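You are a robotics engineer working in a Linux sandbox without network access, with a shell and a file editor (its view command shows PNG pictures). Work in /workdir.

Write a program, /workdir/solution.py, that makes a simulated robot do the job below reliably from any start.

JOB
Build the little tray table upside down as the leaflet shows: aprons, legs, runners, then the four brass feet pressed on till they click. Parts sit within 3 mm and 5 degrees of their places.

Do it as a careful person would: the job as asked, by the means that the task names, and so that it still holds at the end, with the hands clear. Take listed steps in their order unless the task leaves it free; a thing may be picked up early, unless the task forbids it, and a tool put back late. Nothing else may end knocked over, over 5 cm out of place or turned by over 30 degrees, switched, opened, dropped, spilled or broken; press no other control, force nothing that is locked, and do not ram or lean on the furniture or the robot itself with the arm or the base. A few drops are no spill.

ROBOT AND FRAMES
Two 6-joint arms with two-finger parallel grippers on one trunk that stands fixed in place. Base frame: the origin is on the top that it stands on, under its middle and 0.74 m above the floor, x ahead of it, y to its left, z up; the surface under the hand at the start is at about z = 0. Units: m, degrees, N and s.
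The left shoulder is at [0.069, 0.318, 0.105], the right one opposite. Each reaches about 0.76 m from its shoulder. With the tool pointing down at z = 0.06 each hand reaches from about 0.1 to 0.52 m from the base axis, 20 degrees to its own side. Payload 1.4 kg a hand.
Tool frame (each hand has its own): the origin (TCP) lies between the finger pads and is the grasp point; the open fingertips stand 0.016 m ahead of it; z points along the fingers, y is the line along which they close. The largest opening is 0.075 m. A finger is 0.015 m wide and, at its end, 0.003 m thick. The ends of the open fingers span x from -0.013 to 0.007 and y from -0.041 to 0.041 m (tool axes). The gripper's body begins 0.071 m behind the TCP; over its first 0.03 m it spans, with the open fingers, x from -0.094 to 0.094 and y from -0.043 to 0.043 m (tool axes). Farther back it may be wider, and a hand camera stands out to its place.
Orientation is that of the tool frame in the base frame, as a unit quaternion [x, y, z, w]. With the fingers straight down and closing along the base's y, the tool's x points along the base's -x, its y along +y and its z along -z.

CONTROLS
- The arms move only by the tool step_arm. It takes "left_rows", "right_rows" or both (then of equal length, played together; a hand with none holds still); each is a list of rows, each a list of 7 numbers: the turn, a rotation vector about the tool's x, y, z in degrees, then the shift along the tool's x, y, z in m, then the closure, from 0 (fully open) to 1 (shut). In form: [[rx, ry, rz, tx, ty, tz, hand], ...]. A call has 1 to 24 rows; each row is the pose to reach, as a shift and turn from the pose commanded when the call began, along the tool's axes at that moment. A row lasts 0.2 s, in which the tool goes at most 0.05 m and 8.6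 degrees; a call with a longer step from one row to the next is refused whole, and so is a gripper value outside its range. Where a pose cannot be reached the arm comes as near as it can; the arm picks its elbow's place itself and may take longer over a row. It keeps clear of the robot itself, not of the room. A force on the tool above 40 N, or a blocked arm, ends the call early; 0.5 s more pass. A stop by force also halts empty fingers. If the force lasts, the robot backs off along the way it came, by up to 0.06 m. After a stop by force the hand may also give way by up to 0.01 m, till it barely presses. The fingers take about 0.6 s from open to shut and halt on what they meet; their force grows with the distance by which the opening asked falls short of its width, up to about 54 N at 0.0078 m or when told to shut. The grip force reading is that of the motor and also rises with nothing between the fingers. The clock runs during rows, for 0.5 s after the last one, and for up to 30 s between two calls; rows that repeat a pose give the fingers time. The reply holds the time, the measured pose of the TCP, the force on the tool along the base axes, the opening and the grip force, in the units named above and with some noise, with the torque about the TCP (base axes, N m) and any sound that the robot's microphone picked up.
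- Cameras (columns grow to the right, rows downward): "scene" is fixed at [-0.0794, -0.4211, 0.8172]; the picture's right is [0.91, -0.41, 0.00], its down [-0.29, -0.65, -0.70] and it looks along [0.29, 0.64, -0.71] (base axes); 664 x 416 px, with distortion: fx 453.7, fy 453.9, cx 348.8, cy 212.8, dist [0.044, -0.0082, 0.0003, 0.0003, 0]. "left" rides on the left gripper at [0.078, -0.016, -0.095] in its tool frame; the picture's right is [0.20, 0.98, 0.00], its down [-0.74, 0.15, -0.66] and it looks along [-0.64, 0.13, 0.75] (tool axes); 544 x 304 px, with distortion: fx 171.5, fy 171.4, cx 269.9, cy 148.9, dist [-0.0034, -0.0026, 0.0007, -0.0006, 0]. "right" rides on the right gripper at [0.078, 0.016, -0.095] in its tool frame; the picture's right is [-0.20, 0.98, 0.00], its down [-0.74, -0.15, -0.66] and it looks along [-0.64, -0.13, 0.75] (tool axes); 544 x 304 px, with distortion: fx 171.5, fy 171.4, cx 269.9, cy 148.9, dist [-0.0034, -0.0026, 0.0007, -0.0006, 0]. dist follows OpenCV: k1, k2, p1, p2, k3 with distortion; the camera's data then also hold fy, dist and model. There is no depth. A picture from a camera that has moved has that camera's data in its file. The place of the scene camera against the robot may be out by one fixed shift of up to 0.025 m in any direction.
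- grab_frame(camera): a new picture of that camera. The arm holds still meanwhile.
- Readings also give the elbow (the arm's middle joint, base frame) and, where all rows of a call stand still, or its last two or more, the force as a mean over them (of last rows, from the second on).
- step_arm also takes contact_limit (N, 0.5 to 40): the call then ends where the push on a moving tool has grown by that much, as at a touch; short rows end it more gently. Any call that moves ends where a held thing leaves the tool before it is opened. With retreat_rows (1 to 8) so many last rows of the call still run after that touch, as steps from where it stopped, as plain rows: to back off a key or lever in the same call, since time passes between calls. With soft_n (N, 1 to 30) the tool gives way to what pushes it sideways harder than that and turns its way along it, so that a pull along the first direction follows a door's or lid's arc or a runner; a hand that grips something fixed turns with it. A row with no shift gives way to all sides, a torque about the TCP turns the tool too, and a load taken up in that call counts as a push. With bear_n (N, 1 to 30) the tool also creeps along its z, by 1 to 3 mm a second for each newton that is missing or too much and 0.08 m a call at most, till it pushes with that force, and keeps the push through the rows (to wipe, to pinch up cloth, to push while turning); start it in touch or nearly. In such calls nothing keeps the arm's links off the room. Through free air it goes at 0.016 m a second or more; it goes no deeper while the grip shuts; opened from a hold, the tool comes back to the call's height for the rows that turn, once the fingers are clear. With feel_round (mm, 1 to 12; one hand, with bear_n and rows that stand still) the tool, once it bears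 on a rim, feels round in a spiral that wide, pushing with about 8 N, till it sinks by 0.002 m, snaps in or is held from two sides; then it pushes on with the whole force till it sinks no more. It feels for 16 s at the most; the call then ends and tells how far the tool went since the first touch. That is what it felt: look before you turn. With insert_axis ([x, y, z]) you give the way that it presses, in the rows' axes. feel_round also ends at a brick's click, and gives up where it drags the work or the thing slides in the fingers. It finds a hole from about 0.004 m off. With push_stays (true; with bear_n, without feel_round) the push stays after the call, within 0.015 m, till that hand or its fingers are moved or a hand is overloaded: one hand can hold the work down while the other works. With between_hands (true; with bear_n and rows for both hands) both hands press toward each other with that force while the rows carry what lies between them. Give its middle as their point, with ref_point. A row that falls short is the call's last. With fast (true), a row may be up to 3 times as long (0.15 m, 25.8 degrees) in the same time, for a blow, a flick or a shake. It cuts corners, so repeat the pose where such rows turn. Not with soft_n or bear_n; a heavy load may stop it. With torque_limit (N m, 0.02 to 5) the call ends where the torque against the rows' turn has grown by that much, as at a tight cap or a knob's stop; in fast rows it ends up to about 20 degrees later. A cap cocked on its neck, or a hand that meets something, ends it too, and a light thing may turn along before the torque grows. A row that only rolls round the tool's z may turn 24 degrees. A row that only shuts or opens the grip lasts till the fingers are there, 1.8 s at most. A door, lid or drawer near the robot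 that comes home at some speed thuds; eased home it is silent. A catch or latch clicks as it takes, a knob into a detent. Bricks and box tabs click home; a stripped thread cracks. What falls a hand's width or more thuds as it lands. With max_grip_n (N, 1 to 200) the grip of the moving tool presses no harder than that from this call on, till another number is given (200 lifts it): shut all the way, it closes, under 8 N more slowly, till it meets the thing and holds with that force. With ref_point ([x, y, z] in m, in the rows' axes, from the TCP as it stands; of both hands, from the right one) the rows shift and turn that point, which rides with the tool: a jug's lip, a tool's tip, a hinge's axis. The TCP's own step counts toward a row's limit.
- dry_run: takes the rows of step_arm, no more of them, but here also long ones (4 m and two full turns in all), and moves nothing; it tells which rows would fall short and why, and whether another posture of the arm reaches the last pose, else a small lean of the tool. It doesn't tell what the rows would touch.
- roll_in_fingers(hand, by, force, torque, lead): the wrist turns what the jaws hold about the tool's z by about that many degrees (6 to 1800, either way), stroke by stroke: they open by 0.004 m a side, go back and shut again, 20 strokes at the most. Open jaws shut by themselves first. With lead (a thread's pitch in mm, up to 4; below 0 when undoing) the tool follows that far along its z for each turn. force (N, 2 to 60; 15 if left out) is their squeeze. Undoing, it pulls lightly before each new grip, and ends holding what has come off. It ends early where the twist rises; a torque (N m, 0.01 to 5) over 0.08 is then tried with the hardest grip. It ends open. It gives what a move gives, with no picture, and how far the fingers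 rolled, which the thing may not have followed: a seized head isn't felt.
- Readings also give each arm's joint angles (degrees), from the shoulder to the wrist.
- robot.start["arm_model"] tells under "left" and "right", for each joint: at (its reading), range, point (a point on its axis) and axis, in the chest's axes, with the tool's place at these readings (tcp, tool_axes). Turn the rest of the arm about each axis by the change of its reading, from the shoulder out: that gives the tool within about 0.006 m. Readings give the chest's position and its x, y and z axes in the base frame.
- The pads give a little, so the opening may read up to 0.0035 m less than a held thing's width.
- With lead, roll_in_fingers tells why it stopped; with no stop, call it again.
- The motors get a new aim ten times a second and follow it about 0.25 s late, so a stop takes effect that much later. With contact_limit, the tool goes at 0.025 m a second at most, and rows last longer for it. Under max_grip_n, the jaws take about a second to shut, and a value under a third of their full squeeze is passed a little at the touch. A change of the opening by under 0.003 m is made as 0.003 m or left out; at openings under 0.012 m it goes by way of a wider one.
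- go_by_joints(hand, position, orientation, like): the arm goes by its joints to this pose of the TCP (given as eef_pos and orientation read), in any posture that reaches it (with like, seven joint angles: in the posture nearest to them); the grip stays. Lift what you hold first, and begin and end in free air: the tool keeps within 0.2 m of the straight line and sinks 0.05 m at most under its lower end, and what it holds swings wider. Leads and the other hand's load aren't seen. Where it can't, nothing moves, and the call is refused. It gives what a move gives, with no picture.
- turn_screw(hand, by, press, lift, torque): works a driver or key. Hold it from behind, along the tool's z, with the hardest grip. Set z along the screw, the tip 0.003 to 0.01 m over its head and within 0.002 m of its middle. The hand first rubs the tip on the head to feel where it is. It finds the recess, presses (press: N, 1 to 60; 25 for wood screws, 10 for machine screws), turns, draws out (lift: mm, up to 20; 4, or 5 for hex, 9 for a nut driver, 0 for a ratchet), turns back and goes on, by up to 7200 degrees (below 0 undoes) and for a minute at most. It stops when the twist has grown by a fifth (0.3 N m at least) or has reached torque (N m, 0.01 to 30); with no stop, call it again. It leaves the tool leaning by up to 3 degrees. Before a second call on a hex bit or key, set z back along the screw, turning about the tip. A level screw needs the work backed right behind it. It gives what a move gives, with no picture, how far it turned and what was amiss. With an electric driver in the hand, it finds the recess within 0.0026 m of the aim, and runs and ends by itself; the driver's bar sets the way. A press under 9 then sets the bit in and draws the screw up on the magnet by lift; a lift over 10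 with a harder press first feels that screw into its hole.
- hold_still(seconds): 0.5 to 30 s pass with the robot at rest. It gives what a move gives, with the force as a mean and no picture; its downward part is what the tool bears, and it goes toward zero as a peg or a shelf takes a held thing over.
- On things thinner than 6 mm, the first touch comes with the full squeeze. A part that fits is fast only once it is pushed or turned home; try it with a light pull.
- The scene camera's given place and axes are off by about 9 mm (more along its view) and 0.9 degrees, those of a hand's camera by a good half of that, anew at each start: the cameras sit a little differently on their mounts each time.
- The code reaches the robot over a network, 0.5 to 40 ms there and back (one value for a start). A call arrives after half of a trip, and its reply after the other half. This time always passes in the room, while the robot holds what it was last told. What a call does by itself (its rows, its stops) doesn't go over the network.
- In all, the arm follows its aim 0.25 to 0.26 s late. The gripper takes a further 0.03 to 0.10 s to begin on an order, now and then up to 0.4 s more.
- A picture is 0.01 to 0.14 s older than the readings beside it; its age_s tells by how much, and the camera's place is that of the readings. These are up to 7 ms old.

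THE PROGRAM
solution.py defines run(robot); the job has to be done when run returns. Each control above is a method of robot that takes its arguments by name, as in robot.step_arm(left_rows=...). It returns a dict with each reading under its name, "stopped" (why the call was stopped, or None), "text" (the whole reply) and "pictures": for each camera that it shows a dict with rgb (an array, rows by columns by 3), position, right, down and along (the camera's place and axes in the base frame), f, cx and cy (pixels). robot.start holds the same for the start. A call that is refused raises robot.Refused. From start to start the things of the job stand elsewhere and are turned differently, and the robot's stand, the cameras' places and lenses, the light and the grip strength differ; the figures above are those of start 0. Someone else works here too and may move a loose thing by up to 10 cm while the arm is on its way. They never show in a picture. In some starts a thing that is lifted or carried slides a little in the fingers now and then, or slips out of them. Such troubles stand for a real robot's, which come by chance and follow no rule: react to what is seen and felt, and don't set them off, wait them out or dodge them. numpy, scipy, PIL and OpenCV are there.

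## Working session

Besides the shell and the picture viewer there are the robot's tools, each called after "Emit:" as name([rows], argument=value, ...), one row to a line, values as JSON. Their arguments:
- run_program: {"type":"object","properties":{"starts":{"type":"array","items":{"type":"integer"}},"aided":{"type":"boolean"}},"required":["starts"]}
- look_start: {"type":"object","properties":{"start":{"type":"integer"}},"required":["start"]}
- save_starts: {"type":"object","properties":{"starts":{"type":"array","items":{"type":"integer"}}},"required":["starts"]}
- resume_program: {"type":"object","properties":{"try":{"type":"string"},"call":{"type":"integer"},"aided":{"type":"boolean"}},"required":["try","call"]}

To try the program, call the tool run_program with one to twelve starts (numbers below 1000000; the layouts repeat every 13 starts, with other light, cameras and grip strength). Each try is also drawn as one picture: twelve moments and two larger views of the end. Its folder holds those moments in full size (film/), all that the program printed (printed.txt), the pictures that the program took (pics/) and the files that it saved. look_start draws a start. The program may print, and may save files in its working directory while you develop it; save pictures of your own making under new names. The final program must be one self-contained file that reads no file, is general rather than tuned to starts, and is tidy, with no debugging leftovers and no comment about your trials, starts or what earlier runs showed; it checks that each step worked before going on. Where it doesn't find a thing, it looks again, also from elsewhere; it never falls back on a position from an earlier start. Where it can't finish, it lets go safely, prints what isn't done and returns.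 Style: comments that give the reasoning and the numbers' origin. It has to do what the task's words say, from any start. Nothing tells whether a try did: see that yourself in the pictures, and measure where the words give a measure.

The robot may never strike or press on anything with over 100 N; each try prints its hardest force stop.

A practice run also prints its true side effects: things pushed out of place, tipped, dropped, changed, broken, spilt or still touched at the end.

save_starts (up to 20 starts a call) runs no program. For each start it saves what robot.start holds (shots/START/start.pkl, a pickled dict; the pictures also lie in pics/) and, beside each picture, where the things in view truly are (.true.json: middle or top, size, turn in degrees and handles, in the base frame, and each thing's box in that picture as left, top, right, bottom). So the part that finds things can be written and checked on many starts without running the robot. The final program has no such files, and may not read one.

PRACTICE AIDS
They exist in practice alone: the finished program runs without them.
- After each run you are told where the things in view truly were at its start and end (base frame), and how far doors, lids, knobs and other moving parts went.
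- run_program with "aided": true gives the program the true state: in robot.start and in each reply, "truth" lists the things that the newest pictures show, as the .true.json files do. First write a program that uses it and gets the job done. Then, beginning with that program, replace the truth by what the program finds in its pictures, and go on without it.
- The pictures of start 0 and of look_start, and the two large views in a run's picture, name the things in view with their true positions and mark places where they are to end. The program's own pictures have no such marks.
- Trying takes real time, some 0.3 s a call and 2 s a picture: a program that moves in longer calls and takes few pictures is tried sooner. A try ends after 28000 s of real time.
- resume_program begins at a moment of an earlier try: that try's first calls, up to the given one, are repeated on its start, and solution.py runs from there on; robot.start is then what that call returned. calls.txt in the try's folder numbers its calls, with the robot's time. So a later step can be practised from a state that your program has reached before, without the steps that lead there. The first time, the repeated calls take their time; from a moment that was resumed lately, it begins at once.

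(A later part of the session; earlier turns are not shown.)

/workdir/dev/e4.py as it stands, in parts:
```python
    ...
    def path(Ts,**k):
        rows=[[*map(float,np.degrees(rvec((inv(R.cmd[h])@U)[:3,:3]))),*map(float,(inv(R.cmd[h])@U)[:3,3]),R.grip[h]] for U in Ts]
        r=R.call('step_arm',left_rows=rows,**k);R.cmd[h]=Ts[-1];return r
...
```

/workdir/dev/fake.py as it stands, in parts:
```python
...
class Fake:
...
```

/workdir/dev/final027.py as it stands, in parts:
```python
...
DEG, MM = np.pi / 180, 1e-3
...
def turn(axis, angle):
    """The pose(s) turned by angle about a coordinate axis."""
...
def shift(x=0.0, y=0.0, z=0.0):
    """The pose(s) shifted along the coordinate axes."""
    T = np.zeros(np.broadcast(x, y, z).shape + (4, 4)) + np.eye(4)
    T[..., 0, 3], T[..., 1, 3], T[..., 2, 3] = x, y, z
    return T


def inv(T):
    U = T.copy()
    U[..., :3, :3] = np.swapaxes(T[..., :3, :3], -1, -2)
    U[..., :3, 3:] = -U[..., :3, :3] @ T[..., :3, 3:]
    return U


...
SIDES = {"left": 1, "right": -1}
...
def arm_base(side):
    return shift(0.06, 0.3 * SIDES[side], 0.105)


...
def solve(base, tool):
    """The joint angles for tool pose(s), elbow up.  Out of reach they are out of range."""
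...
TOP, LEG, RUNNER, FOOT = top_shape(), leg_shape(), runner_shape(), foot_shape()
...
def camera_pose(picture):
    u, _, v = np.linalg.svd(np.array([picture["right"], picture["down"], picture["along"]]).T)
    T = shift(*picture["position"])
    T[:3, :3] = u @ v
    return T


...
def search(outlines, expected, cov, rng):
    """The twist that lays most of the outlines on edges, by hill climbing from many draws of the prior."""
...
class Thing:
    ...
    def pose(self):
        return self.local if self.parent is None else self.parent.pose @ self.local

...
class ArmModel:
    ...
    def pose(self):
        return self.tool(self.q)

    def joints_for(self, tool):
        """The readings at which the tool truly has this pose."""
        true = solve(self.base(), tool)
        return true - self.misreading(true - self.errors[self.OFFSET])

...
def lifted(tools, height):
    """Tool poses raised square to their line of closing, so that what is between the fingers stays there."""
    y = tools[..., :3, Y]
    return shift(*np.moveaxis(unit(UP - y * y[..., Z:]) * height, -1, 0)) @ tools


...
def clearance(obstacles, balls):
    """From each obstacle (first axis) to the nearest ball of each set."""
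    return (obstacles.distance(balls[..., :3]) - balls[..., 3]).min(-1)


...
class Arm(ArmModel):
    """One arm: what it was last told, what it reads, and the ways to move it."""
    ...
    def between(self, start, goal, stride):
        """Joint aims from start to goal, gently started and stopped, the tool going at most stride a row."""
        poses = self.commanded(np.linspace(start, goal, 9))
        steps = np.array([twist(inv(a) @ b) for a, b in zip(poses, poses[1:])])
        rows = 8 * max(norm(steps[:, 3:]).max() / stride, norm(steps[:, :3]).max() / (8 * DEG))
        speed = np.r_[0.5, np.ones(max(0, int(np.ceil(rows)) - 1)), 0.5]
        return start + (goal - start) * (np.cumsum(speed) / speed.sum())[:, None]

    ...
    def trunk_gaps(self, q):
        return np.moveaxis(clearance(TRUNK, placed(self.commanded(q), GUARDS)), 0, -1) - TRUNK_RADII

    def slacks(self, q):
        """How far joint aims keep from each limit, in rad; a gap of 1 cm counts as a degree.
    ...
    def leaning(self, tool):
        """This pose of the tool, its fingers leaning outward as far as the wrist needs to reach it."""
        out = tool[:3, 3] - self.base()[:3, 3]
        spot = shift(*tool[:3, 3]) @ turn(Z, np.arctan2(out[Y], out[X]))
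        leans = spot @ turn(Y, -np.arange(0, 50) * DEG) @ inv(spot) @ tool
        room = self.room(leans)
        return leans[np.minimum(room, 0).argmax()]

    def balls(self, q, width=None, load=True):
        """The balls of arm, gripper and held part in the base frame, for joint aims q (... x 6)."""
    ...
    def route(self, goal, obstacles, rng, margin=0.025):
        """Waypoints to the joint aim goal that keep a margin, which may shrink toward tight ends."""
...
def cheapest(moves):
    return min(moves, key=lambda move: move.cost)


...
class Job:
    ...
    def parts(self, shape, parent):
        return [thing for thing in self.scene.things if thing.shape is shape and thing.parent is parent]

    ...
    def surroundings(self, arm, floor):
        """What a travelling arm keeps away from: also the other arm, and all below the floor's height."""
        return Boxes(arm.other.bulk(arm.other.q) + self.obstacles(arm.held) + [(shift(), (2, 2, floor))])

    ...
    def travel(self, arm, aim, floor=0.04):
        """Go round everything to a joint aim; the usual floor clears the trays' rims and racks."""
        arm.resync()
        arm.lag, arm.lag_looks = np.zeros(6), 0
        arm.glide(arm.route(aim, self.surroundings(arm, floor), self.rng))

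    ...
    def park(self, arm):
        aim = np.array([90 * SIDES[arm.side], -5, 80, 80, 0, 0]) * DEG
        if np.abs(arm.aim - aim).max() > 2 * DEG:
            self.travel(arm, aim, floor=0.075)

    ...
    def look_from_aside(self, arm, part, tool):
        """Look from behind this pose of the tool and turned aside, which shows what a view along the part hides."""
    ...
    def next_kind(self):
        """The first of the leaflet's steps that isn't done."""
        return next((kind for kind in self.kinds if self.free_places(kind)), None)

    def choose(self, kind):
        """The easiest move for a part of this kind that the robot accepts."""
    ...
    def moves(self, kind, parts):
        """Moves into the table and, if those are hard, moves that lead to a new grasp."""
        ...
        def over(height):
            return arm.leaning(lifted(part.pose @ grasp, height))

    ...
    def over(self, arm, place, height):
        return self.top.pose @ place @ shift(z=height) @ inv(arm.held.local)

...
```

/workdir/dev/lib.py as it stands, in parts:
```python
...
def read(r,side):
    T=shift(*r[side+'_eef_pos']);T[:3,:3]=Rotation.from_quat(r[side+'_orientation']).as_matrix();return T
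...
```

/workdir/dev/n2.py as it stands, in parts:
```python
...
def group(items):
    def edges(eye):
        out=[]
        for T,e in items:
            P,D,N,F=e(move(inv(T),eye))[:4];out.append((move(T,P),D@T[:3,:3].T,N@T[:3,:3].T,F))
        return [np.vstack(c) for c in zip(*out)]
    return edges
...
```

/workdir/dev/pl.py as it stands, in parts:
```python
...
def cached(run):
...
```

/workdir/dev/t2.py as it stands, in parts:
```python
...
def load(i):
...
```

```bash
cd /workdir; grep -l "stopped short" runs/*/printed.txt; grep -h -c "stopped short" runs/02[1-8]*/printed.txt | tr '\n' ' '; cat dev/rec.py; cat dev/lib.py | head -40; ls runs/025_start70 runs/028_start111/film; cat runs/028_start111/pics/378_left.json
```

```text
runs/015_start27/printed.txt
runs/015_start30/printed.txt
runs/015_start31/printed.txt
runs/015_start33/printed.txt
runs/016_start44/printed.txt
runs/016_start45/printed.txt
runs/018_start39/printed.txt
runs/018_start42/printed.txt
runs/020_start54/printed.txt
runs/021_start61/printed.txt
runs/022_start62/printed.txt
runs/025_start73/printed.txt
runs/025_start74/printed.txt
runs/027_start100/printed.txt
runs/028_start111/printed.txt
0 0 0 0 0 1 1 0 0 0 0 0 0 0 0 0 0 1 1 0 0 1 0 0 0 0 0 0 0 0 0 1 # ---- development harness
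import pickle, time, os, traceback
np.set_printoptions(precision=4,suppress=True,linewidth=200)
SC=np.r_[[1/DEG]*3,[1e3]*3]
class Recorder:
    def __init__(s,robot):
        s.r=robot;s.start=robot.start;s.Refused=robot.Refused;s.f=open('log.pkl','wb');s.n=0;s.truth={};s.clock=0;s.put('start',{},robot.start)
    def put(s,name,k,r):
        r=dict(r);r['pictures']={c:{a:b for a,b in p.items() if a!='rgb'} for c,p in (r.get('pictures') or {}).items()}
        pickle.dump((name,k,r),s.f);s.f.flush();s.clock=r.get('clock',s.clock)
        if r.get('truth'): s.truth=r['truth']
        if r.get('heard') or r.get('stopped'):say('%4d %6.1f  !!'%(s.n,s.clock),name,r.get('heard'),r.get('stopped'))
    def __getattr__(s,name):
        def call(**k):
            r=getattr(s.r,name)(**k);s.n+=1;s.put(name,k,r);return r
        return call
REC=None
LOG=open('log.txt','w') if __name__!='lib' else None
def say(*a,**k):print(*a,file=LOG,flush=True)
def note(*a):
    a=[round(float(x),2) if isinstance(x,(float,np.floating)) else x for x in a]
    say('%4d %6.1f'%(REC.n,REC.clock) if REC else '',*[np.round(x,2) if isinstance(x,(np.ndarray,float)) and np.abs(x).max()>.7 else x for x in a],flush=True)
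_observe=Scene.observe
def observe(self,view,thing,*m,**k):
    f=_observe(self,view,thing,*m,**k)
    if REC and REC.verbose and f.points:
        say('        fit',thing.shape.name,'held' if isinstance(thing.parent,Arm) else '',f.points,'q%.2f s%.1f'%(f.quality,f.surprise),'MOVED' if np.any(f.extra) else '','' if f.good else 'BAD',(f.change*SC).round(1))
    if REC and REC.verbose and f.points: pickle.dump((view.number,thing.shape.name,f.outline.pixel.astype('f4'),f.support.astype('f2'),f.pose,f.good),REC.fits);REC.fits.flush()
    return f
Scene.observe=observe
_fit=Scene.fit
def fit(self,view,thing,extra=0.0):
    f=_fit(self,view,thing,extra)
    if REC and REC.verbose:pickle.dump(dict(view=view.number,name=thing.shape.name,parent=type(thing.parent).__name__,expected=self.expect(view,thing)[0],cov=f.cov,loose=bool(np.any(extra)),hiders=[(np.float32(a),b) for a,b in self.hiders(view,thing).boxes],mount=view.arm.mount(),width=view.width,quality=f.quality,pose=f.pose,camera=view.arm.camera(view.q)[0]),REC.inputs);REC.inputs.flush()
    return f
Scene.fit=fit
_view=Job.view
def view(self,arm):
    v=_view(self,arm);v.number=REC.pics=REC.pics+1
    if REC.verbose:say('      pic',v.number,arm.side,'w%.1f'%(arm.width*1e3))
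    return v
Job.view=view
def record(robot):
    global REC
    REC=Recorder(robot);REC.verbose=False;REC.pics=0;REC.states=open('states.pkl','wb');REC.inputs=open('inputs.pkl','wb');REC.fits=open('fits.pkl','wb');return REC
_round=Job.look_round
def look_round(self,rings,*a,**k):
    if rings is INNER_RINGS and REC:
        T=self.scene.things;own=self.scene.filter.owners
        pickle.dump(('state',dict(n=REC.n,arms=[dict(errors=a.errors,q=a.q,aim=a.aim,seen_at=a.seen_at,bench_colour=a.bench_colour,width=a.width) for a in self.arms],
            things=[(t.shape.name,t.local,None if t.parent is None else own.index(t.parent)) for t in own[2:]],cov=self.scene.filter.cov,setbacks=self.setbacks)),REC.states)
    views=_round(self,rings,*a,**k)
    if REC:pickle.dump(('views',[(v.number,v.arm.side,v.width) for v in views]),REC.states);REC.states.flush()
    return views
Job.look_round=look_round
import os
os.environ['OMP_NUM_THREADS']=os.environ['OPENBLAS_NUM_THREADS']='1'
import glob,pickle,time,sys
for _f in sorted(glob.glob('/workdir/src/*.py')): exec(compile(open(_f).read(),_f,'exec'))
np.set_printoptions(precision=4,suppress=True,linewidth=170)
SC=np.r_[[1/DEG]*3,[1e3]*3]
def read(r,side):
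    T=shift(*r[side+'_eef_pos']);T[:3,:3]=Rotation.from_quat(r[side+'_orientation']).as_matrix();return T
def sheet(name,ims,cols):
    H=max(i.shape[0] for i in ims);W=max(i.shape[1] for i in ims)
    ims=[cv2.copyMakeBorder(i,0,H-i.shape[0],0,W-i.shape[1],0) for i in ims]
    while len(ims)%cols: ims.append(ims[0]*0)
    cv2.imwrite(name,np.vstack([np.hstack(ims[i:i+cols]) for i in range(0,len(ims),cols)])[...,::-1])
def draw(v,fits,sc=2,text='',mask=True):
    im=cv2.resize(np.clip(v.rgb,0,255).astype(np.uint8),None,fx=sc,fy=sc,interpolation=cv2.INTER_CUBIC)
    if mask: cv2.drawContours(im,cv2.findContours(cv2.resize(v.open,None,fx=sc,fy=sc,interpolation=cv2.INTER_NEAREST),cv2.RETR_LIST,cv2.CHAIN_APPROX_NONE)[0],-1,(0,160,255),1)
    for f in fits:
        if f.points:
            for u,w in zip(f.outline.pixel,f.support): cv2.circle(im,tuple(((u+.5)*sc*16-8).astype(int)),12,(0,255,0) if w>0.3 else (255,0,255),-1,cv2.LINE_AA,4)
    cv2.putText(im,text,(3,16),0,.55,(0,0,0),3);cv2.putText(im,text,(3,16),0,.55,(255,255,0),1)
    return im
def loadlog(run):
    d=f'/workdir/runs/{run}';f=open(d+'/log.pkl','rb');log=[]
    while True:
        try:log.append(pickle.load(f))
        except EOFError:break
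    files=sorted(glob.glob(d+'/pics/*.png'),key=lambda p:int(os.path.basename(p).split('_')[0]));by={}
    for p in files:by.setdefault(os.path.basename(p)[:-4].split('_')[1],[]).append(p)
    for n,k,r in log:
        for c,p in r['pictures'].items():
            if by.get(c):p['file']=by[c].pop(0)
    return log
def withrgb(p): return dict(p,rgb=cv2.imread(p['file'])[...,::-1])
KIND={'tray table top':TOP,'long apron':LONG_APRON,'short apron':SHORT_APRON,'foot runner':RUNNER,'forked leg':LEG,'brass foot':FOOT}
def alltruth(log):
    out=[]
    for n,k,r in log:
        for t in r.get('truth') or []:
            if not any(o['name']==t['name'] and norm(np.subtract(o['centre'],t['centre']))<.004 for o in out):out.append(t)
    return out
runs/025_start70:
calls.txt
film
film.png
fits.pkl
inputs.pkl
log.pkl
log.txt
pics
printed.txt
solution.py
states.pkl

runs/028_start111/film:
00_0s.png
01_22s.png
02_49s.png
03_84s.png
04_113s.png
05_150s.png
06_213s.png
07_266s.png
08_334s.png
09_412s.png
10_512s.png
11_609s.png
{"position": [0.1879, 0.1337, 0.2457], "right": [0.521, 0.8506, -0.0718], "down": [0.5024, -0.2376, 0.8314], "along": [0.6901, -0.4692, -0.5511], "f": 171.5, "cx": 269.9, "cy": 148.9, "fy": 171.4, "dist": [-0.0034, -0.0026, 0.0007, -0.0006, 0], "model": "radial", "age_s": 0.107}
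```

```bash
cd /workdir/dev; cat > z1.py <<'EOF'
from lib import *
from fake import Fake
import re
rb=Fake(0) if os.path.exists('/workdir/shots/0/start.pkl') else None
arms={s:Arm(rb,s) for s in SIDES}
for d in sorted(glob.glob('/workdir/runs/0[12]*')):
    if not os.path.exists(d+'/log.pkl') or int(os.path.basename(d)[:3])<13: continue
    f=open(d+'/log.pkl','rb')
    prev=None;n=-1
    while True:
        try:name,k,r=pickle.load(f)
        except EOFError:break
        n+=1
        if name=='step_arm' and ('out of reach' in r.get('text','') or r.get('stopped')):
            side='left' if 'left_rows' in k else 'right'
            a=arms[side];q=solve(arm_base(side),read(r,side))
            m=re.search(r'[^.\n]*out of reach[^\n]*',r['text'])
            print(os.path.basename(d),n,side,(q/DEG).round(0),'gaps',(a.trunk_gaps(q)*1e3).round(0),'tcp',read(r,side)[:3,3].round(3),str(r.get('stopped'))[:40],m and m.group(0)[-110:])
EOF
python3 z1.py
```

```text
015_start27 401 left [ 14. -18.  93.  80.   5.  -1.] gaps [134. 589. 202. 566. 313.] tcp [0.27  0.369 0.245] stopped in row 19 (left hand): the held  None
015_start27 577 left [-13.  23.  50.  84.   4. -45.] gaps [310. 564. 364. 553. 408.] tcp [0.465 0.247 0.244] stopped in row 16 (left hand): the held  None
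015_start30 94 right [-31.  20.  95.  69.   5. -57.] gaps [630. 210. 601. 220. 429.] tcp [ 0.359 -0.42   0.068] stopped in row 5 (right hand): the held  None
015_start31 120 right [ 17.   7. 108.  59.  15.  71.] gaps [456. 190. 429. 214. 298.] tcp [ 0.359 -0.208  0.072] stopped in row 5 (right hand): the held  None
015_start33 94 right [22. 23. 89. 68. -2. 66.] gaps [469. 239. 444. 260. 333.] tcp [ 0.405 -0.208  0.07 ] stopped in row 6 (right hand): the held  None
016_start44 433 left [-61.  -4.  99.  77.   8. -93.] gaps [181. 304. 183. 287. 130.] tcp [0.258 0.084 0.175] stopped in row 13 (left hand): the held  None
016_start44 881 left [-74.   4. 113.  44.  -1.   3.] gaps [131. 172. 105. 142.  35.] tcp [ 0.142 -0.011  0.071] stopped in row 10 (left hand): the held  None
016_start45 175 right [-61.   7.  86.  82.  -7. -11.] gaps [693. 157. 664. 182. 416.] tcp [ 0.187 -0.548  0.17 ] stopped in row 5 (right hand): the held  None
018_start39 147 left [-18. -24. 121.  51.  -1. 117.] gaps [176. 419. 210. 412. 259.] tcp [0.34  0.164 0.184] None r as the arm can: row 10 (row 10: joint 6 at its end (1 is at the shoulder); short by 0.005 m and 4.0 degrees)
018_start39 157 left [-47. -14. 105.  88.  13. -37.] gaps [109. 405. 144. 382. 178.] tcp [0.224 0.218 0.186] None far as the arm can: row 3 (row 3: joint 4 at its end (1 is at the shoulder); short by 0.021 m and 2.0 degrees)
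018_start42 142 left [ -39.  -20.  123.   48.   -5. -117.] gaps [172. 367. 184. 345. 201.] tcp [0.32  0.121 0.152] None r as the arm can: row 10 (row 10: joint 6 at its end (1 is at the shoulder); short by 0.014 m and 7.0 degrees)
018_start42 145 left [ 13. -28. 121.  88.   8. -49.] gaps [ 39. 551.  90. 520. 289.] tcp [0.157 0.379 0.151] None r as the arm can: row 17 (row 17: joint 4 at its end (1 is at the shoulder); short by 0.007 m and 3.0 degrees)
018_start46 142 left [ 49.  -9. 123.  58.   2.  18.] gaps [ 59. 598.  96. 564. 339.] tcp [0.209 0.46  0.074] stopped in row 1 (left hand): the held t None
018_start46 404 left [-58.  40.  52.  88. -13. -81.] gaps [315. 203. 294. 199. 183.] tcp [ 0.294 -0.063  0.115] None far as the arm can: row 6 (row 6: joint 4 at its end (1 is at the shoulder); short by 0.019 m and 5.0 degrees)
018_start46 406 left [-59.  49.  37.  88. -10. -67.] gaps [349. 189. 326. 192. 204.] tcp [ 0.307 -0.095  0.112] None far as the arm can: row 6 (row 6: joint 4 at its end (1 is at the shoulder); short by 0.009 m and 3.0 degrees)
020_start54 445 right [ -9.  25.  89.  62.   1. -89.] gaps [585. 264. 563. 299. 449.] tcp [ 0.454 -0.316  0.057] stopped in row 6 (right hand): the held  None
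021_start61 140 left [  0. -38. 137.  79.  -6. -49.] gaps [-16. 488.  37. 453. 231.] tcp [0.146 0.316 0.09 ] None ed as far as the arm can: row 6 (row 6: the arm would meet the robot's body; short by 0.005 m and 5.0 degrees)
022_start62 774 left [-71.  10.  78.  72.  -3. -55.] gaps [266. 202. 256. 201.  86.] tcp [ 0.206 -0.037  0.195] stopped in row 5 (left hand): the held t None
025_start73 298 left [ 19. -33. 136.  75.  -4. -63.] gaps [  6. 536.  47. 501. 280.] tcp [0.162 0.364 0.086] None ed as far as the arm can: row 3 (row 3: the arm would meet the robot's body; short by 0.004 m and 7.0 degrees)
025_start74 142 left [  0. -38. 136.  80.  -6. -46.] gaps [-16. 487.  39. 452. 230.] tcp [0.145 0.314 0.093] None ed as far as the arm can: row 7 (row 7: the arm would meet the robot's body; short by 0.006 m and 6.0 degrees)
```

View /workdir/runs/028_start111/film/11_609s.png

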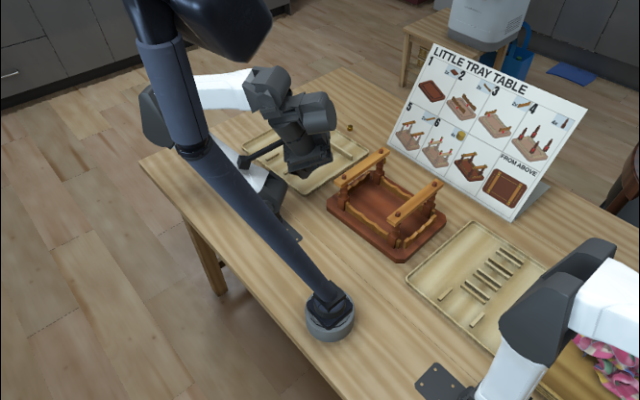

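```bash
cd /workdir/dev; cat pl.py | head -50; ls ../shots | tr '\n' ' '; cat ../src/g_plan.py
```

```text
# the whole plan on a recorded survey, with moves taken as done
from sv import *
import lib,resource
from fake import Fake
def job(run,which=0,data=None):
    log,wake,out=data or surveys(run);R=Fake(0);R.start=dict(log[0][2]);R.dry_run=lambda **k:dict(text='ok');R.go_by_joints=lambda **k:dict(R.start,stopped=None)
    J=Job(R);arms={a.side:a for a in J.arms}
    for i,s,p,w,t in wake:J.scene.observe(View(withrgb(p),arms[s],w),Thing(fingers_shape(FULL_WIDTH),np.eye(4),arms[s]))
    V=[];J.truth=[]
    for i,s,p,w,tr in out[which]:
        v=View(withrgb(p),arms[s],w);v.mask_gripper();V.append(v)
        J.truth+=[t for t in tr if not any(o['name']==t['name'] and norm(np.subtract(o['centre'],t['centre']))<.004 for o in J.truth)]
    cut=[i for i in range(1,len(V)) if V[i].arm.side=='left' and V[i-1].arm.side=='right'][0]
    for s,a in arms.items():a.bench_colour=bench_colour([v for v in V[:cut] if v.arm is a])
    J.look_round=lambda rings:V[:cut] if rings is INNER_RINGS else V[cut:]
    return J
def cached(run):
    f=f'/tmp/job_{run}.pkl'
    if not os.path.exists(f) or '-f' in sys.argv:
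        J=job(run);t=time.time();J.take_stock();print(run,'stock %.0f'%(time.time()-t),len(J.scene.things))
        pickle.dump(([a.errors for a in J.arms],[(t.shape.name,t.pose) for t in J.scene.things]),open(f,'wb'))
    E,T=pickle.load(open(f,'rb'));log0=next(stream(f'../runs/{run}/log.pkl'));R=Fake(0);R.start=dict(log0[2]);R.dry_run=lambda **k:dict(text='ok');R.go_by_joints=lambda **k:dict(R.start,stopped=None)
    J=Job(R);ALL={s.name:s for s in SEARCHES}
    for a,e in zip(J.arms,E):a.errors=e;a.width=.02
    for n,P in T:J.scene.add(ALL[n],P,spread(.2,1))
    J.top=J.parts(TOP,None)[0];return J
if __name__=='__main__':
  for run in [r for a in sys.argv[1:] if a[0]!='-' for r in RUNS(a)]:
    J=cached(run);print(run)
    for n in range(40):
        kind=J.next_kind()
        if kind is None:break
        t=time.time()
        try:m=J.choose(kind)
        except Trouble as e:print('   !!!',e);break
        g=twist(inv(tool_pose(0,0))@m.grasp)*SC;tip=(m.grasp@shift(z=FINGERTIP))[:3,3]/MM
        print('   %-11s %s %s cost %.1f tip %s tilt %.0f open %.0f %s cpu %.1f'%(kind.shape.name,m.arm.side[0],(m.part.pose[:2,3]/MM).round(),m.cost,tip.round(),np.arcsin(m.grasp[2,0])/DEG,m.opening/MM,'' if m.final else 'VIA %s'%(m.goal[:3,3]/MM).round(),time.time()-t))
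        if m.final:m.part.local=m.goal;m.part.parent=J.top
        else:m.part.local=m.goal
  print('rss',resource.getrusage(0).ru_maxrss/1024)
0 1 10 11 12 2 3 4 5 6 7 8 9 # ------------------------------------------------------------------------------------ planning

TILTS = np.arange(-25, 31, 5) * DEG     # forward, the camera sinks; backward, the fingers' backs do
TIP_HALF = 0.006                        # half the width of a fingertip


class Kind:
    """How the parts of one shape are held and where they go.

    places are poses in the top's frame; entry is how far above its place a part first meets the
    work.  grasps holds tool poses in the part's frame, a row for each turn that leaves the part
    looking the same.  The best grasp is the first of offsets, which leaves the near end in sight,
    and the first of holds: the fingertips' height on the part and their gap to it while open (mm),
    their lean to the side (degrees), and what it costs to use that hold.
    """

    def __init__(self, shape, places, entry, thickness, holds, offsets=(0,), headings=(0,), turns=2):
        self.shape, self.places, self.entry, self.thickness = shape, places, entry, thickness
        half = shape.boxes[0][1]
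        self.corners = grid((half[X], -half[X]), (half[Y], -half[Y]), (0,))
        self.turns = turn(Z, np.arange(turns) * 2 * np.pi / turns)
        hold, offset, heading, tilt = grid(range(len(holds)), offsets, np.multiply(headings, DEG), TILTS).T
        height, gap, lean, cost = (np.array(holds)[hold.astype(int)] * (MM, MM, DEG, 1)).T
        if shape is LEG:        # the pads' middle goes between the two beads of the shaft
            grasps = shift(z=height + FINGERTIP) @ tool_pose(heading, tilt)
        else:                   # the lower corner of the fingertips stays at that height
            grasps = (shift(-offset, 0, height + TIP_HALF * np.abs(np.sin(tilt)))
                      @ turn(X, lean) @ tool_pose(heading, tilt) @ shift(z=-FINGERTIP))
        self.grasps, self.openings = self.turns[:, None] @ grasps, thickness + 2 * gap
        self.dislike = (((tilt + 5 * DEG) / (30 * DEG)) ** 2 + np.abs(offset - offsets[0]) / 0.02
                        + 0.7 * np.sin(heading) ** 2 + cost)


def kinds():
    """The leaflet's steps in their order."""
    floor, across = TOP_HEIGHT - GROOVE_DEPTH, turn(Z, np.pi / 2)
    sides, (x, y) = np.array([1, -1]), grid((LEG_X, -LEG_X), (LEG_Y, -LEG_Y)).T
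    runner_level, peg = floor + LEG_SHOULDER, LEG_HEIGHT - LEG_SHOULDER
    # Aprons stand only 14 mm apart in the top, and the rack's ribs reach 10 mm up their sides.
    apron_holds = [(12.5, 4, 0, 0), (17, 4, 0, 5)]
    return [
        Kind(LONG_APRON, shift(0, sides * LEG_Y, floor), GROOVE_DEPTH, 0.008, apron_holds, (0.042, 0.06, 0.02)),
        Kind(SHORT_APRON, shift(sides * SHORT_APRON_X, 0, floor) @ across, GROOVE_DEPTH, 0.008, apron_holds,
             (0, 0.02, 0.036, -0.02)),
        Kind(LEG, shift(x, y, floor), APRON_HEIGHT, 0.018, [(57.5, 6, 0, 0)], headings=range(0, 180, 15)),
        Kind(RUNNER, shift(sides * LEG_X, 0, runner_level) @ across, peg, 0.024,
             [(2, 6, 0, 0), (6, 3.5, 0, 3), (5.5, 6, 16, 9), (5.5, 6, -16, 9)], (0.016, 0.035, -0.01, 0.055, -0.035)),
        Kind(FOOT, shift(x, y, runner_level + RUNNER_HEIGHT), peg - RUNNER_HEIGHT, 0.018,
             [(2.5, 6, 0, 0), (3.5, 2.5, 0, 2.5)], turns=24)]


def strain(arm, tools, lift, widths, obstacles):
    """The cost of working at these tool poses and lift above them: endless if out of reach or blocked."""
    both = np.stack([tools, lifted(tools, lift)])
    room, cost = arm.room(both).min(0), np.full(tools.shape[:-2], np.inf)
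    reached = np.argwhere(room > 0)
    for first in range(0, len(reached), 48):        # in lots, to spare memory
        lot = tuple(reached[first:first + 48].T)
        aims = solve(arm.base(), both[(slice(None), *lot)]) - arm.errors[arm.OFFSET]
        balls = arm.balls(aims, np.broadcast_to(widths, cost.shape)[lot], load=False)
        balls[..., 3] *= np.where(balls[..., 3] > 0.02, 1.2, 1)      # the bulk is less well known than the tips
        gaps = clearance(obstacles.near(balls, 0.015), balls).min(1)
        tight = np.where(gaps > 0, 3 * np.exp(-np.abs(gaps) / 0.003) + 4 * np.exp(-np.abs(gaps) / 0.001), np.inf)
        cost[lot] = tight.sum(0) + 3 * np.exp(-room[lot] / (3 * DEG))
    return cost


def end_pinches(reaches, height, across):
    """Frames near both ends of a long part, z pointing outward, turned about that by across (degrees)."""
    end, reach, angle = grid((0, np.pi), reaches, np.multiply(across, DEG)).T
    return turn(Z, end) @ shift(reach, 0, height / 2) @ turn(Y, np.pi / 2) @ turn(Z, angle)


# Where fallen parts are pinched: frames whose y is the line of closing, the thickness there, and
# the cost of coming at various angles from the frame's z.  Aprons and runners are taken near an end,
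# and legs by the block, to be handed over.  A leg that is taken aslant by the shaft can be stood up
# at once, and a foot comes the nearer to standing the more it is taken from its closed end.
# An apron that leans on something is held across its diagonal, 14 degrees off, just to be laid flat.
SQUARE_ON, ASKEW = ((0, 90, 130), (3, 0, 2)), ((0, 90, 130), (33, 30, 32))
ALL_ROUND = turn(Z, np.arange(0, 180, 15) * DEG)
PINCHES = {
    LONG_APRON: [(end_pinches((0.075, 0.092), APRON_HEIGHT, [90]), APRON_HEIGHT, *SQUARE_ON),
                 (end_pinches((0.075, 0.092), APRON_HEIGHT, [76, 104]), APRON_HEIGHT, *ASKEW)],
    SHORT_APRON: [(end_pinches((0.051,), APRON_HEIGHT, [90]), APRON_HEIGHT, *SQUARE_ON),
                  (end_pinches((0.051,), APRON_HEIGHT, [76, 104]), APRON_HEIGHT, *ASKEW)],
    RUNNER: [(end_pinches((0.045, 0.08), RUNNER_HEIGHT, [90]), RUNNER_HEIGHT, *SQUARE_ON),
             (end_pinches((0.045, 0.08), RUNNER_HEIGHT, [0]), 0.024, *SQUARE_ON)],
    LEG: [(shift(z=0.0735) @ ALL_ROUND, 0.018, (55, 65, 90, 130), (0, 6, 30, 40)),
          (shift(z=0.02) @ turn(X, np.pi) @ ALL_ROUND[::6], 0.022, (0, 90, 130), (12, 6, 8))],
    FOOT: [(FOOT.middle @ ALL_ROUND, 0.018, (0, 55, 70, 85, 140, 150, 165, 180), (0, 3, 8, 25, 30, 36, 55, 55))]}


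def fallen_grasps(part):
    """For each way to pinch a fallen part: the grasps from above, their openings and dislikes, and the thickness."""
    for frames, thickness, angles, costs in PINCHES[part.shape]:
        frame, heading, angle, depth, gap = grid(range(len(frames)), (0, np.pi), range(-180, 180, 5),
                                                 (8, 5, 2.5, 1), (6, 3)).T
        grasps = frames[frame.astype(int)] @ tool_pose(heading, angle * DEG) @ shift(z=depth * MM - FINGERTIP)
        _, roll, down, _ = (part.pose @ grasps)[:, Z].T
        dislike = np.interp(np.abs(angle), angles, costs)
        dislike += 10 * np.exp(-depth / 3) + 6 - gap        # a deep hold and a wide gap are the surest
        dislike += 7 * (1 + down) + 10 * roll ** 2          # so are fingers that point straight down
        dislike += 20 * ramp(grasps[:, Z, X], 0.85, 1)      # the wrist hardly turns the camera to the top
        usable = (down < -0.5) & (np.abs(roll) < 0.75) & (np.abs(angle) <= angles[-1])
        yield grasps[usable], thickness + 2 * gap[usable] * MM, dislike[usable], thickness


class Move:
    """What an arm does next with a part: take it with a grasp, or bring it to a goal if it is held.

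    The goal is a place in the top if the move is final.  Else it is a spot on the bench or, if
    there is a move of the other arm to follow on, in the air.
    """

    def __init__(self, cost, arm, part, grasp, opening, thickness, goal=None, top=None, follow=None):
        self.cost, self.arm, self.part, self.grasp = cost, arm, part, grasp
        self.opening, self.thickness, self.goal, self.follow = opening, thickness, goal, follow
        self.final, self.tools = top is not None, [] if part.parent else [part.pose @ grasp]
        if goal is not None:
            self.tools.append((top.pose if top else np.eye(4)) @ goal @ grasp)


def cheapest(moves):
    return min(moves, key=lambda move: move.cost)
```

Emit:
save_starts(starts=[111])

```text
shots/111: start.pkl, pics/000_scene.true.json, pics/000_right.true.json, pics/000_left.true.json
```

```bash
cd /workdir/dev; cp -r ../src src027; ls /tmp/job_*.pkl 2>/dev/null | tr '\n' ' '; nproc; grep -n "def RUNS" -A4 *.py | head; cat > z2.py <<'EOF'
# all travels of a whole job, on a recorded survey, with moves taken as done: how near the trunk, how many failures
from pl import *
def sim(run,seed):
    J=cached(run);J.rng=np.random.default_rng(seed);out=[];fails=[]
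    for a in J.arms:
        a.aim=a.q=a.sent=np.array([90*SIDES[a.side],-5,80,80,0,0])*DEG
        def play(path,a=a):
            out.append((a.trunk_gaps(path).min(),a.trunk_gaps(path[[0,-1]]).min(),len(path),tag[0]));a.aim=a.q=a.sent=path[-1]
        a.play=play
    tag=[''];J.look=lambda *a,**k:None;t0=time.time();tr=0
    def do(name,f):
        nonlocal tr
        tag[0]=name;t=time.time();n=len(out)
        try:f()
        except Trouble as e:fails.append((name,str(e)))
        if 'aside' in name and len(out)==n:fails.append((name,'no viewpoint'))
        tr+=time.time()-t
    def put(a,T):a.aim=a.q=a.sent=a.joints_for(T)
    for n in range(40):
        kind=J.next_kind()
        if kind is None:break
        m=J.choose(kind);a=m.arm;p=m.part;nm=kind.shape.name
        do('park',lambda:J.park(a.other));a.width=m.opening
        do('aside '+nm,lambda:J.look_from_aside(a,p,p.pose@m.grasp))
        do('over '+nm,lambda:J.travel(a,a.joints_for(a.leaning(lifted(p.pose@m.grasp,.08 if p.shape is LEG else .05)))))
        put(a,a.leaning(shift(z=.04)@p.pose@m.grasp));p.local=inv(m.grasp);p.parent=a;a.held=p;a.width=m.thickness
        if m.final:do('carry '+nm,lambda:J.travel(a,a.joints_for(a.leaning(J.over(a,m.goal,kind.entry+.025)))))
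        a.held=None;a.width=m.opening
        if m.final:p.local=m.goal;p.parent=J.top
        else:p.local=m.goal;p.parent=None
        put(a,a.leaning(shift(z=.065 if p.shape is LEG else .03)@m.tools[-1]))
        if p.shape is not FOOT:do('aside2 '+nm,lambda:J.look_from_aside(a,p,m.tools[-1]))
    for a in J.arms:do('park',lambda:J.park(a))
    near=[(round(g*1e3),round(e*1e3),t) for g,e,_,t in out if g<.015]
    print(run,'rows',sum(o[2] for o in out),'route cpu %.1f'%tr,'near',near,'FAILS',fails,flush=True)
for run in sys.argv[1:]:sim(run,1)
EOF
```

```text
/tmp/job_014_start22.pkl /tmp/job_015_start26.pkl /tmp/job_015_start27.pkl /tmp/job_015_start28.pkl /tmp/job_015_start29.pkl /tmp/job_015_start30.pkl /tmp/job_015_start31.pkl /tmp/job_015_start32.pkl /tmp/job_015_start33.pkl /tmp/job_015_start34.pkl /tmp/job_015_start36.pkl /tmp/job_015_start37.pkl /tmp/job_015_start38.pkl 2
```

```bash
cd /workdir/dev; (timeout 280 python3 z2.py 015_start26 015_start27 015_start28 015_start29 015_start30 015_start31 > o1.tmp 2>&1 &  timeout 280 python3 z2.py 015_start32 015_start33 015_start34 014_start22 015_start36 015_start37 015_start38 > o2.tmp 2>&1; wait); cat o1.tmp o2.tmp
```

```text
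015_start26 rows 849 route cpu 2.5 near [] FAILS []
015_start27 rows 791 route cpu 2.2 near [(13, 13, 'over foot')] FAILS [('aside foot', 'no viewpoint')]
015_start28 rows 1133 route cpu 3.6 near [] FAILS []
015_start29 rows 798 route cpu 2.3 near [] FAILS []
015_start30 rows 944 route cpu 2.7 near [] FAILS []
015_start31 rows 815 route cpu 2.3 near [] FAILS []
015_start32 rows 886 route cpu 2.3 near [(12, 12, 'carry short apron'), (15, 15, 'aside2 short apron')] FAILS []
015_start33 rows 813 route cpu 2.2 near [] FAILS []
015_start34 rows 737 route cpu 2.0 near [] FAILS []
014_start22 rows 737 route cpu 2.8 near [(5, 5, 'carry long apron'), (-6, -6, 'aside2 long apron'), (6, 6, 'aside short apron')] FAILS []
015_start36 rows 806 route cpu 2.3 near [] FAILS []
015_start37 rows 749 route cpu 2.4 near [(8, 8, 'aside runner'), (9, 9, 'over runner')] FAILS []
015_start38 rows 725 route cpu 2.0 near [] FAILS []
```

```bash
cd /workdir/dev; cat > z3.py <<'EOF'
from pl import *
import json
J=cached('015_start33');a=J.arms[0]
for t in json.load(open('/workdir/shots/111/pics/000_scene.true.json')) if 0 else []:pass
print([(t.shape.name,(t.pose[:3,3]/MM).round()) for t in J.scene.things if t.shape is FOOT])
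for f in glob.glob('/workdir/shots/111/pics/*.true.json'):
    d=json.load(open(f));d=d if isinstance(d,list) else d.get('things',d)
    print(f[-20:],[t.get('centre') for t in d if 'brass' in t['name']])
for n in range(10):
    kind=J.next_kind();m=J.choose(kind)
    if m.final:m.part.local=m.goal;m.part.parent=J.top
    else:m.part.local=m.goal
kind=J.next_kind();print(kind.shape.name)
cam=json.load(open('/workdir/runs/028_start111/pics/378_left.json'));C=camera_pose(cam)
for p in J.parts(FOOT,None):
    m=cheapest(J.moves(kind,[p]));a=m.arm;tool=p.pose@m.grasp
    middle, aims = shift(*p.pose[:3, 3]), []
    for back in (0.06, 0.09, 0.13):
        both = [middle @ turn(Z, angle * DEG) @ inv(middle) @ tool @ shift(z=-back) for angle in (45, -45)]
        aims += sorted((a.joints_for(a.leaning(pose)) for pose in both), key=lambda aim: abs(aim[5]))
    aims=np.array(aims);gaps = clearance(J.surroundings(a, .04), a.balls(aims)).min(0)
    print((p.pose[:3,3]/MM).round(),m.cost,a.side,'grasp gap',a.trunk_gaps(a.joints_for(tool)).min().round(3))
    for q,g in zip(aims,gaps):print('    ',(q/DEG).round(),'trunk %.0f slack %.1f gap %.0f'%(a.trunk_gaps(q).min()/MM,a.slacks(q).min()/DEG,g/MM))
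EOF
python3 z3.py
```

```text
[('foot', array([440., 267.,  -1.])), ('foot', array([316., 454.,   4.])), ('foot', array([474., 443.,  -1.])), ('foot', array([450., 539.,  -1.]))]
/000_scene.true.json [[0.452, 0.535, 0.007], [0.439, 0.264, 0.007], [0.475, 0.439, 0.007], [0.318, 0.451, 0.012]]
/000_right.true.json [[0.452, 0.535, 0.007], [0.439, 0.264, 0.007], [0.475, 0.439, 0.007], [0.318, 0.451, 0.012]]
s/000_left.true.json [[0.452, 0.535, 0.007], [0.439, 0.264, 0.007], [0.475, 0.439, 0.007], [0.318, 0.451, 0.012]]
foot
[440. 267.  -1.] 4.104837312298702 left grasp gap 0.233
     [-5. 26. 84. 64. -0.  4.] trunk 195 slack 21.0 gap 23
     [ -5.  28.  80.  75. -11. -86.] trunk 259 slack 11.2 gap 15
     [-5. 24. 79. 70. -0.  4.] trunk 197 slack 15.7 gap 34
     [ -4.  28.  74.  82. -11. -86.] trunk 262 slack 4.4 gap 35
     [-5. 23. 71. 79. -0.  4.] trunk 206 slack 7.0 gap 35
     [ -3.  24.  70.  85. -11. -87.] trunk 267 slack 1.0 gap 59
[316. 454.   4.] 1.7523011457706814 left grasp gap 0.172
     [ 30.   7. 106.  63.   6.  44.] trunk 161 slack 17.6 gap 27
     [ 30. -26. 154.  13.   5. 134.] trunk 142 slack -18.3 gap 10
     [ 29.   6. 101.  70.   6.  45.] trunk 169 slack 16.1 gap 57
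     [ 29. -28. 148.  22.   5. 135.] trunk 147 slack -19.1 gap 40
     [28.  5. 93. 79.  6. 46.] trunk 183 slack 7.1 gap 64
     [ 28. -29. 139.  31.   5. 136.] trunk 160 slack -20.1 gap 49
[474. 443.  -1.] 3.5221808606052947 left grasp gap 0.288
     [18. 40. 61. 73. -1. -4.] trunk 250 slack 13.4 gap 25
     [18. 43. 56. 84.  9. 86.] trunk 315 slack 1.5 gap 24
     [18. 39. 55. 79. -1. -4.] trunk 252 slack 7.0 gap 54
     [18. 38. 56. 84.  9. 86.] trunk 314 slack 1.8 gap 45
     [18. 37. 50. 85. -1. -4.] trunk 254 slack 1.2 gap 54
     [17. 34. 55. 85.  9. 87.] trunk 317 slack 0.9 gap 55
[450. 539.  -1.] 4.527769691720856 left grasp gap 0.284
     [30. 45. 52. 77.  2. 14.] trunk 271 slack 9.4 gap 24
     [ 30.  46.  49.  84. -10. -76.] trunk 332 slack 1.9 gap 23
     [30. 45. 45. 84.  2. 14.] trunk 273 slack 2.5 gap 48
     [ 31.  43.  48.  85. -10. -76.] trunk 332 slack 0.6 gap 48
     [30. 40. 44. 85.  2. 14.] trunk 271 slack 1.0 gap 49
     [ 31.  38.  48.  86. -10. -77.] trunk 333 slack 0.2 gap 50
```

```bash
cd /workdir/dev; cat > z4.py <<'EOF'
from pl import *
import json
J=cached('015_start33');a=J.arms[0]
for n in range(10):
    kind=J.next_kind();m=J.choose(kind)
    if m.final:m.part.local=m.goal;m.part.parent=J.top
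    else:m.part.local=m.goal
cam=json.load(open('/workdir/runs/028_start111/pics/378_left.json'));C=camera_pose(cam)
R=Fake(111);mount=inv(read(R.start,'left'))@camera_pose(R.start['pictures']['left'])
q0=solve(arm_base('left'),C@inv(mount));print((q0/DEG).round(),a.trunk_gaps(q0).round(3))
b=J.arms[1];b.q=b.aim=np.array([-90,-5,80,80,0,0])*DEG
goal=np.array([30,7,106,63,6,44])*DEG;a.width=.03;res=[];t=time.time()
for seed in range(150):
    a.aim=a.q=q0
    try:w=a.route(goal,J.surroundings(a,.04),np.random.default_rng(seed))
    except Trouble as e:print(seed,e);continue
    st=[q0,*w];path=np.vstack([a.between(x,y,.04) for x,y in zip(st,st[1:])]);g=a.trunk_gaps(path).min(1)
    res.append(g.min())
    if g.min()<.02:print(seed,len(w),'gap %.0f'%(g.min()/MM),'row',g.argmin(),(path[g.argmin()]/DEG).round())
print(np.percentile(np.array(res)/MM,[0,5,25,50,100]).round(),(time.time()-t)/150)
EOF
python3 z4.py
```

```text
[-46.   4.  89.  72.  -0.   3.] [0.162 0.324 0.185 0.311 0.177]
128 2 gap 18 row 11 [ 17. -39. 138.  68.   3. -40.]
[ 18.  84. 116. 139. 161.] 0.07777642885843913
```

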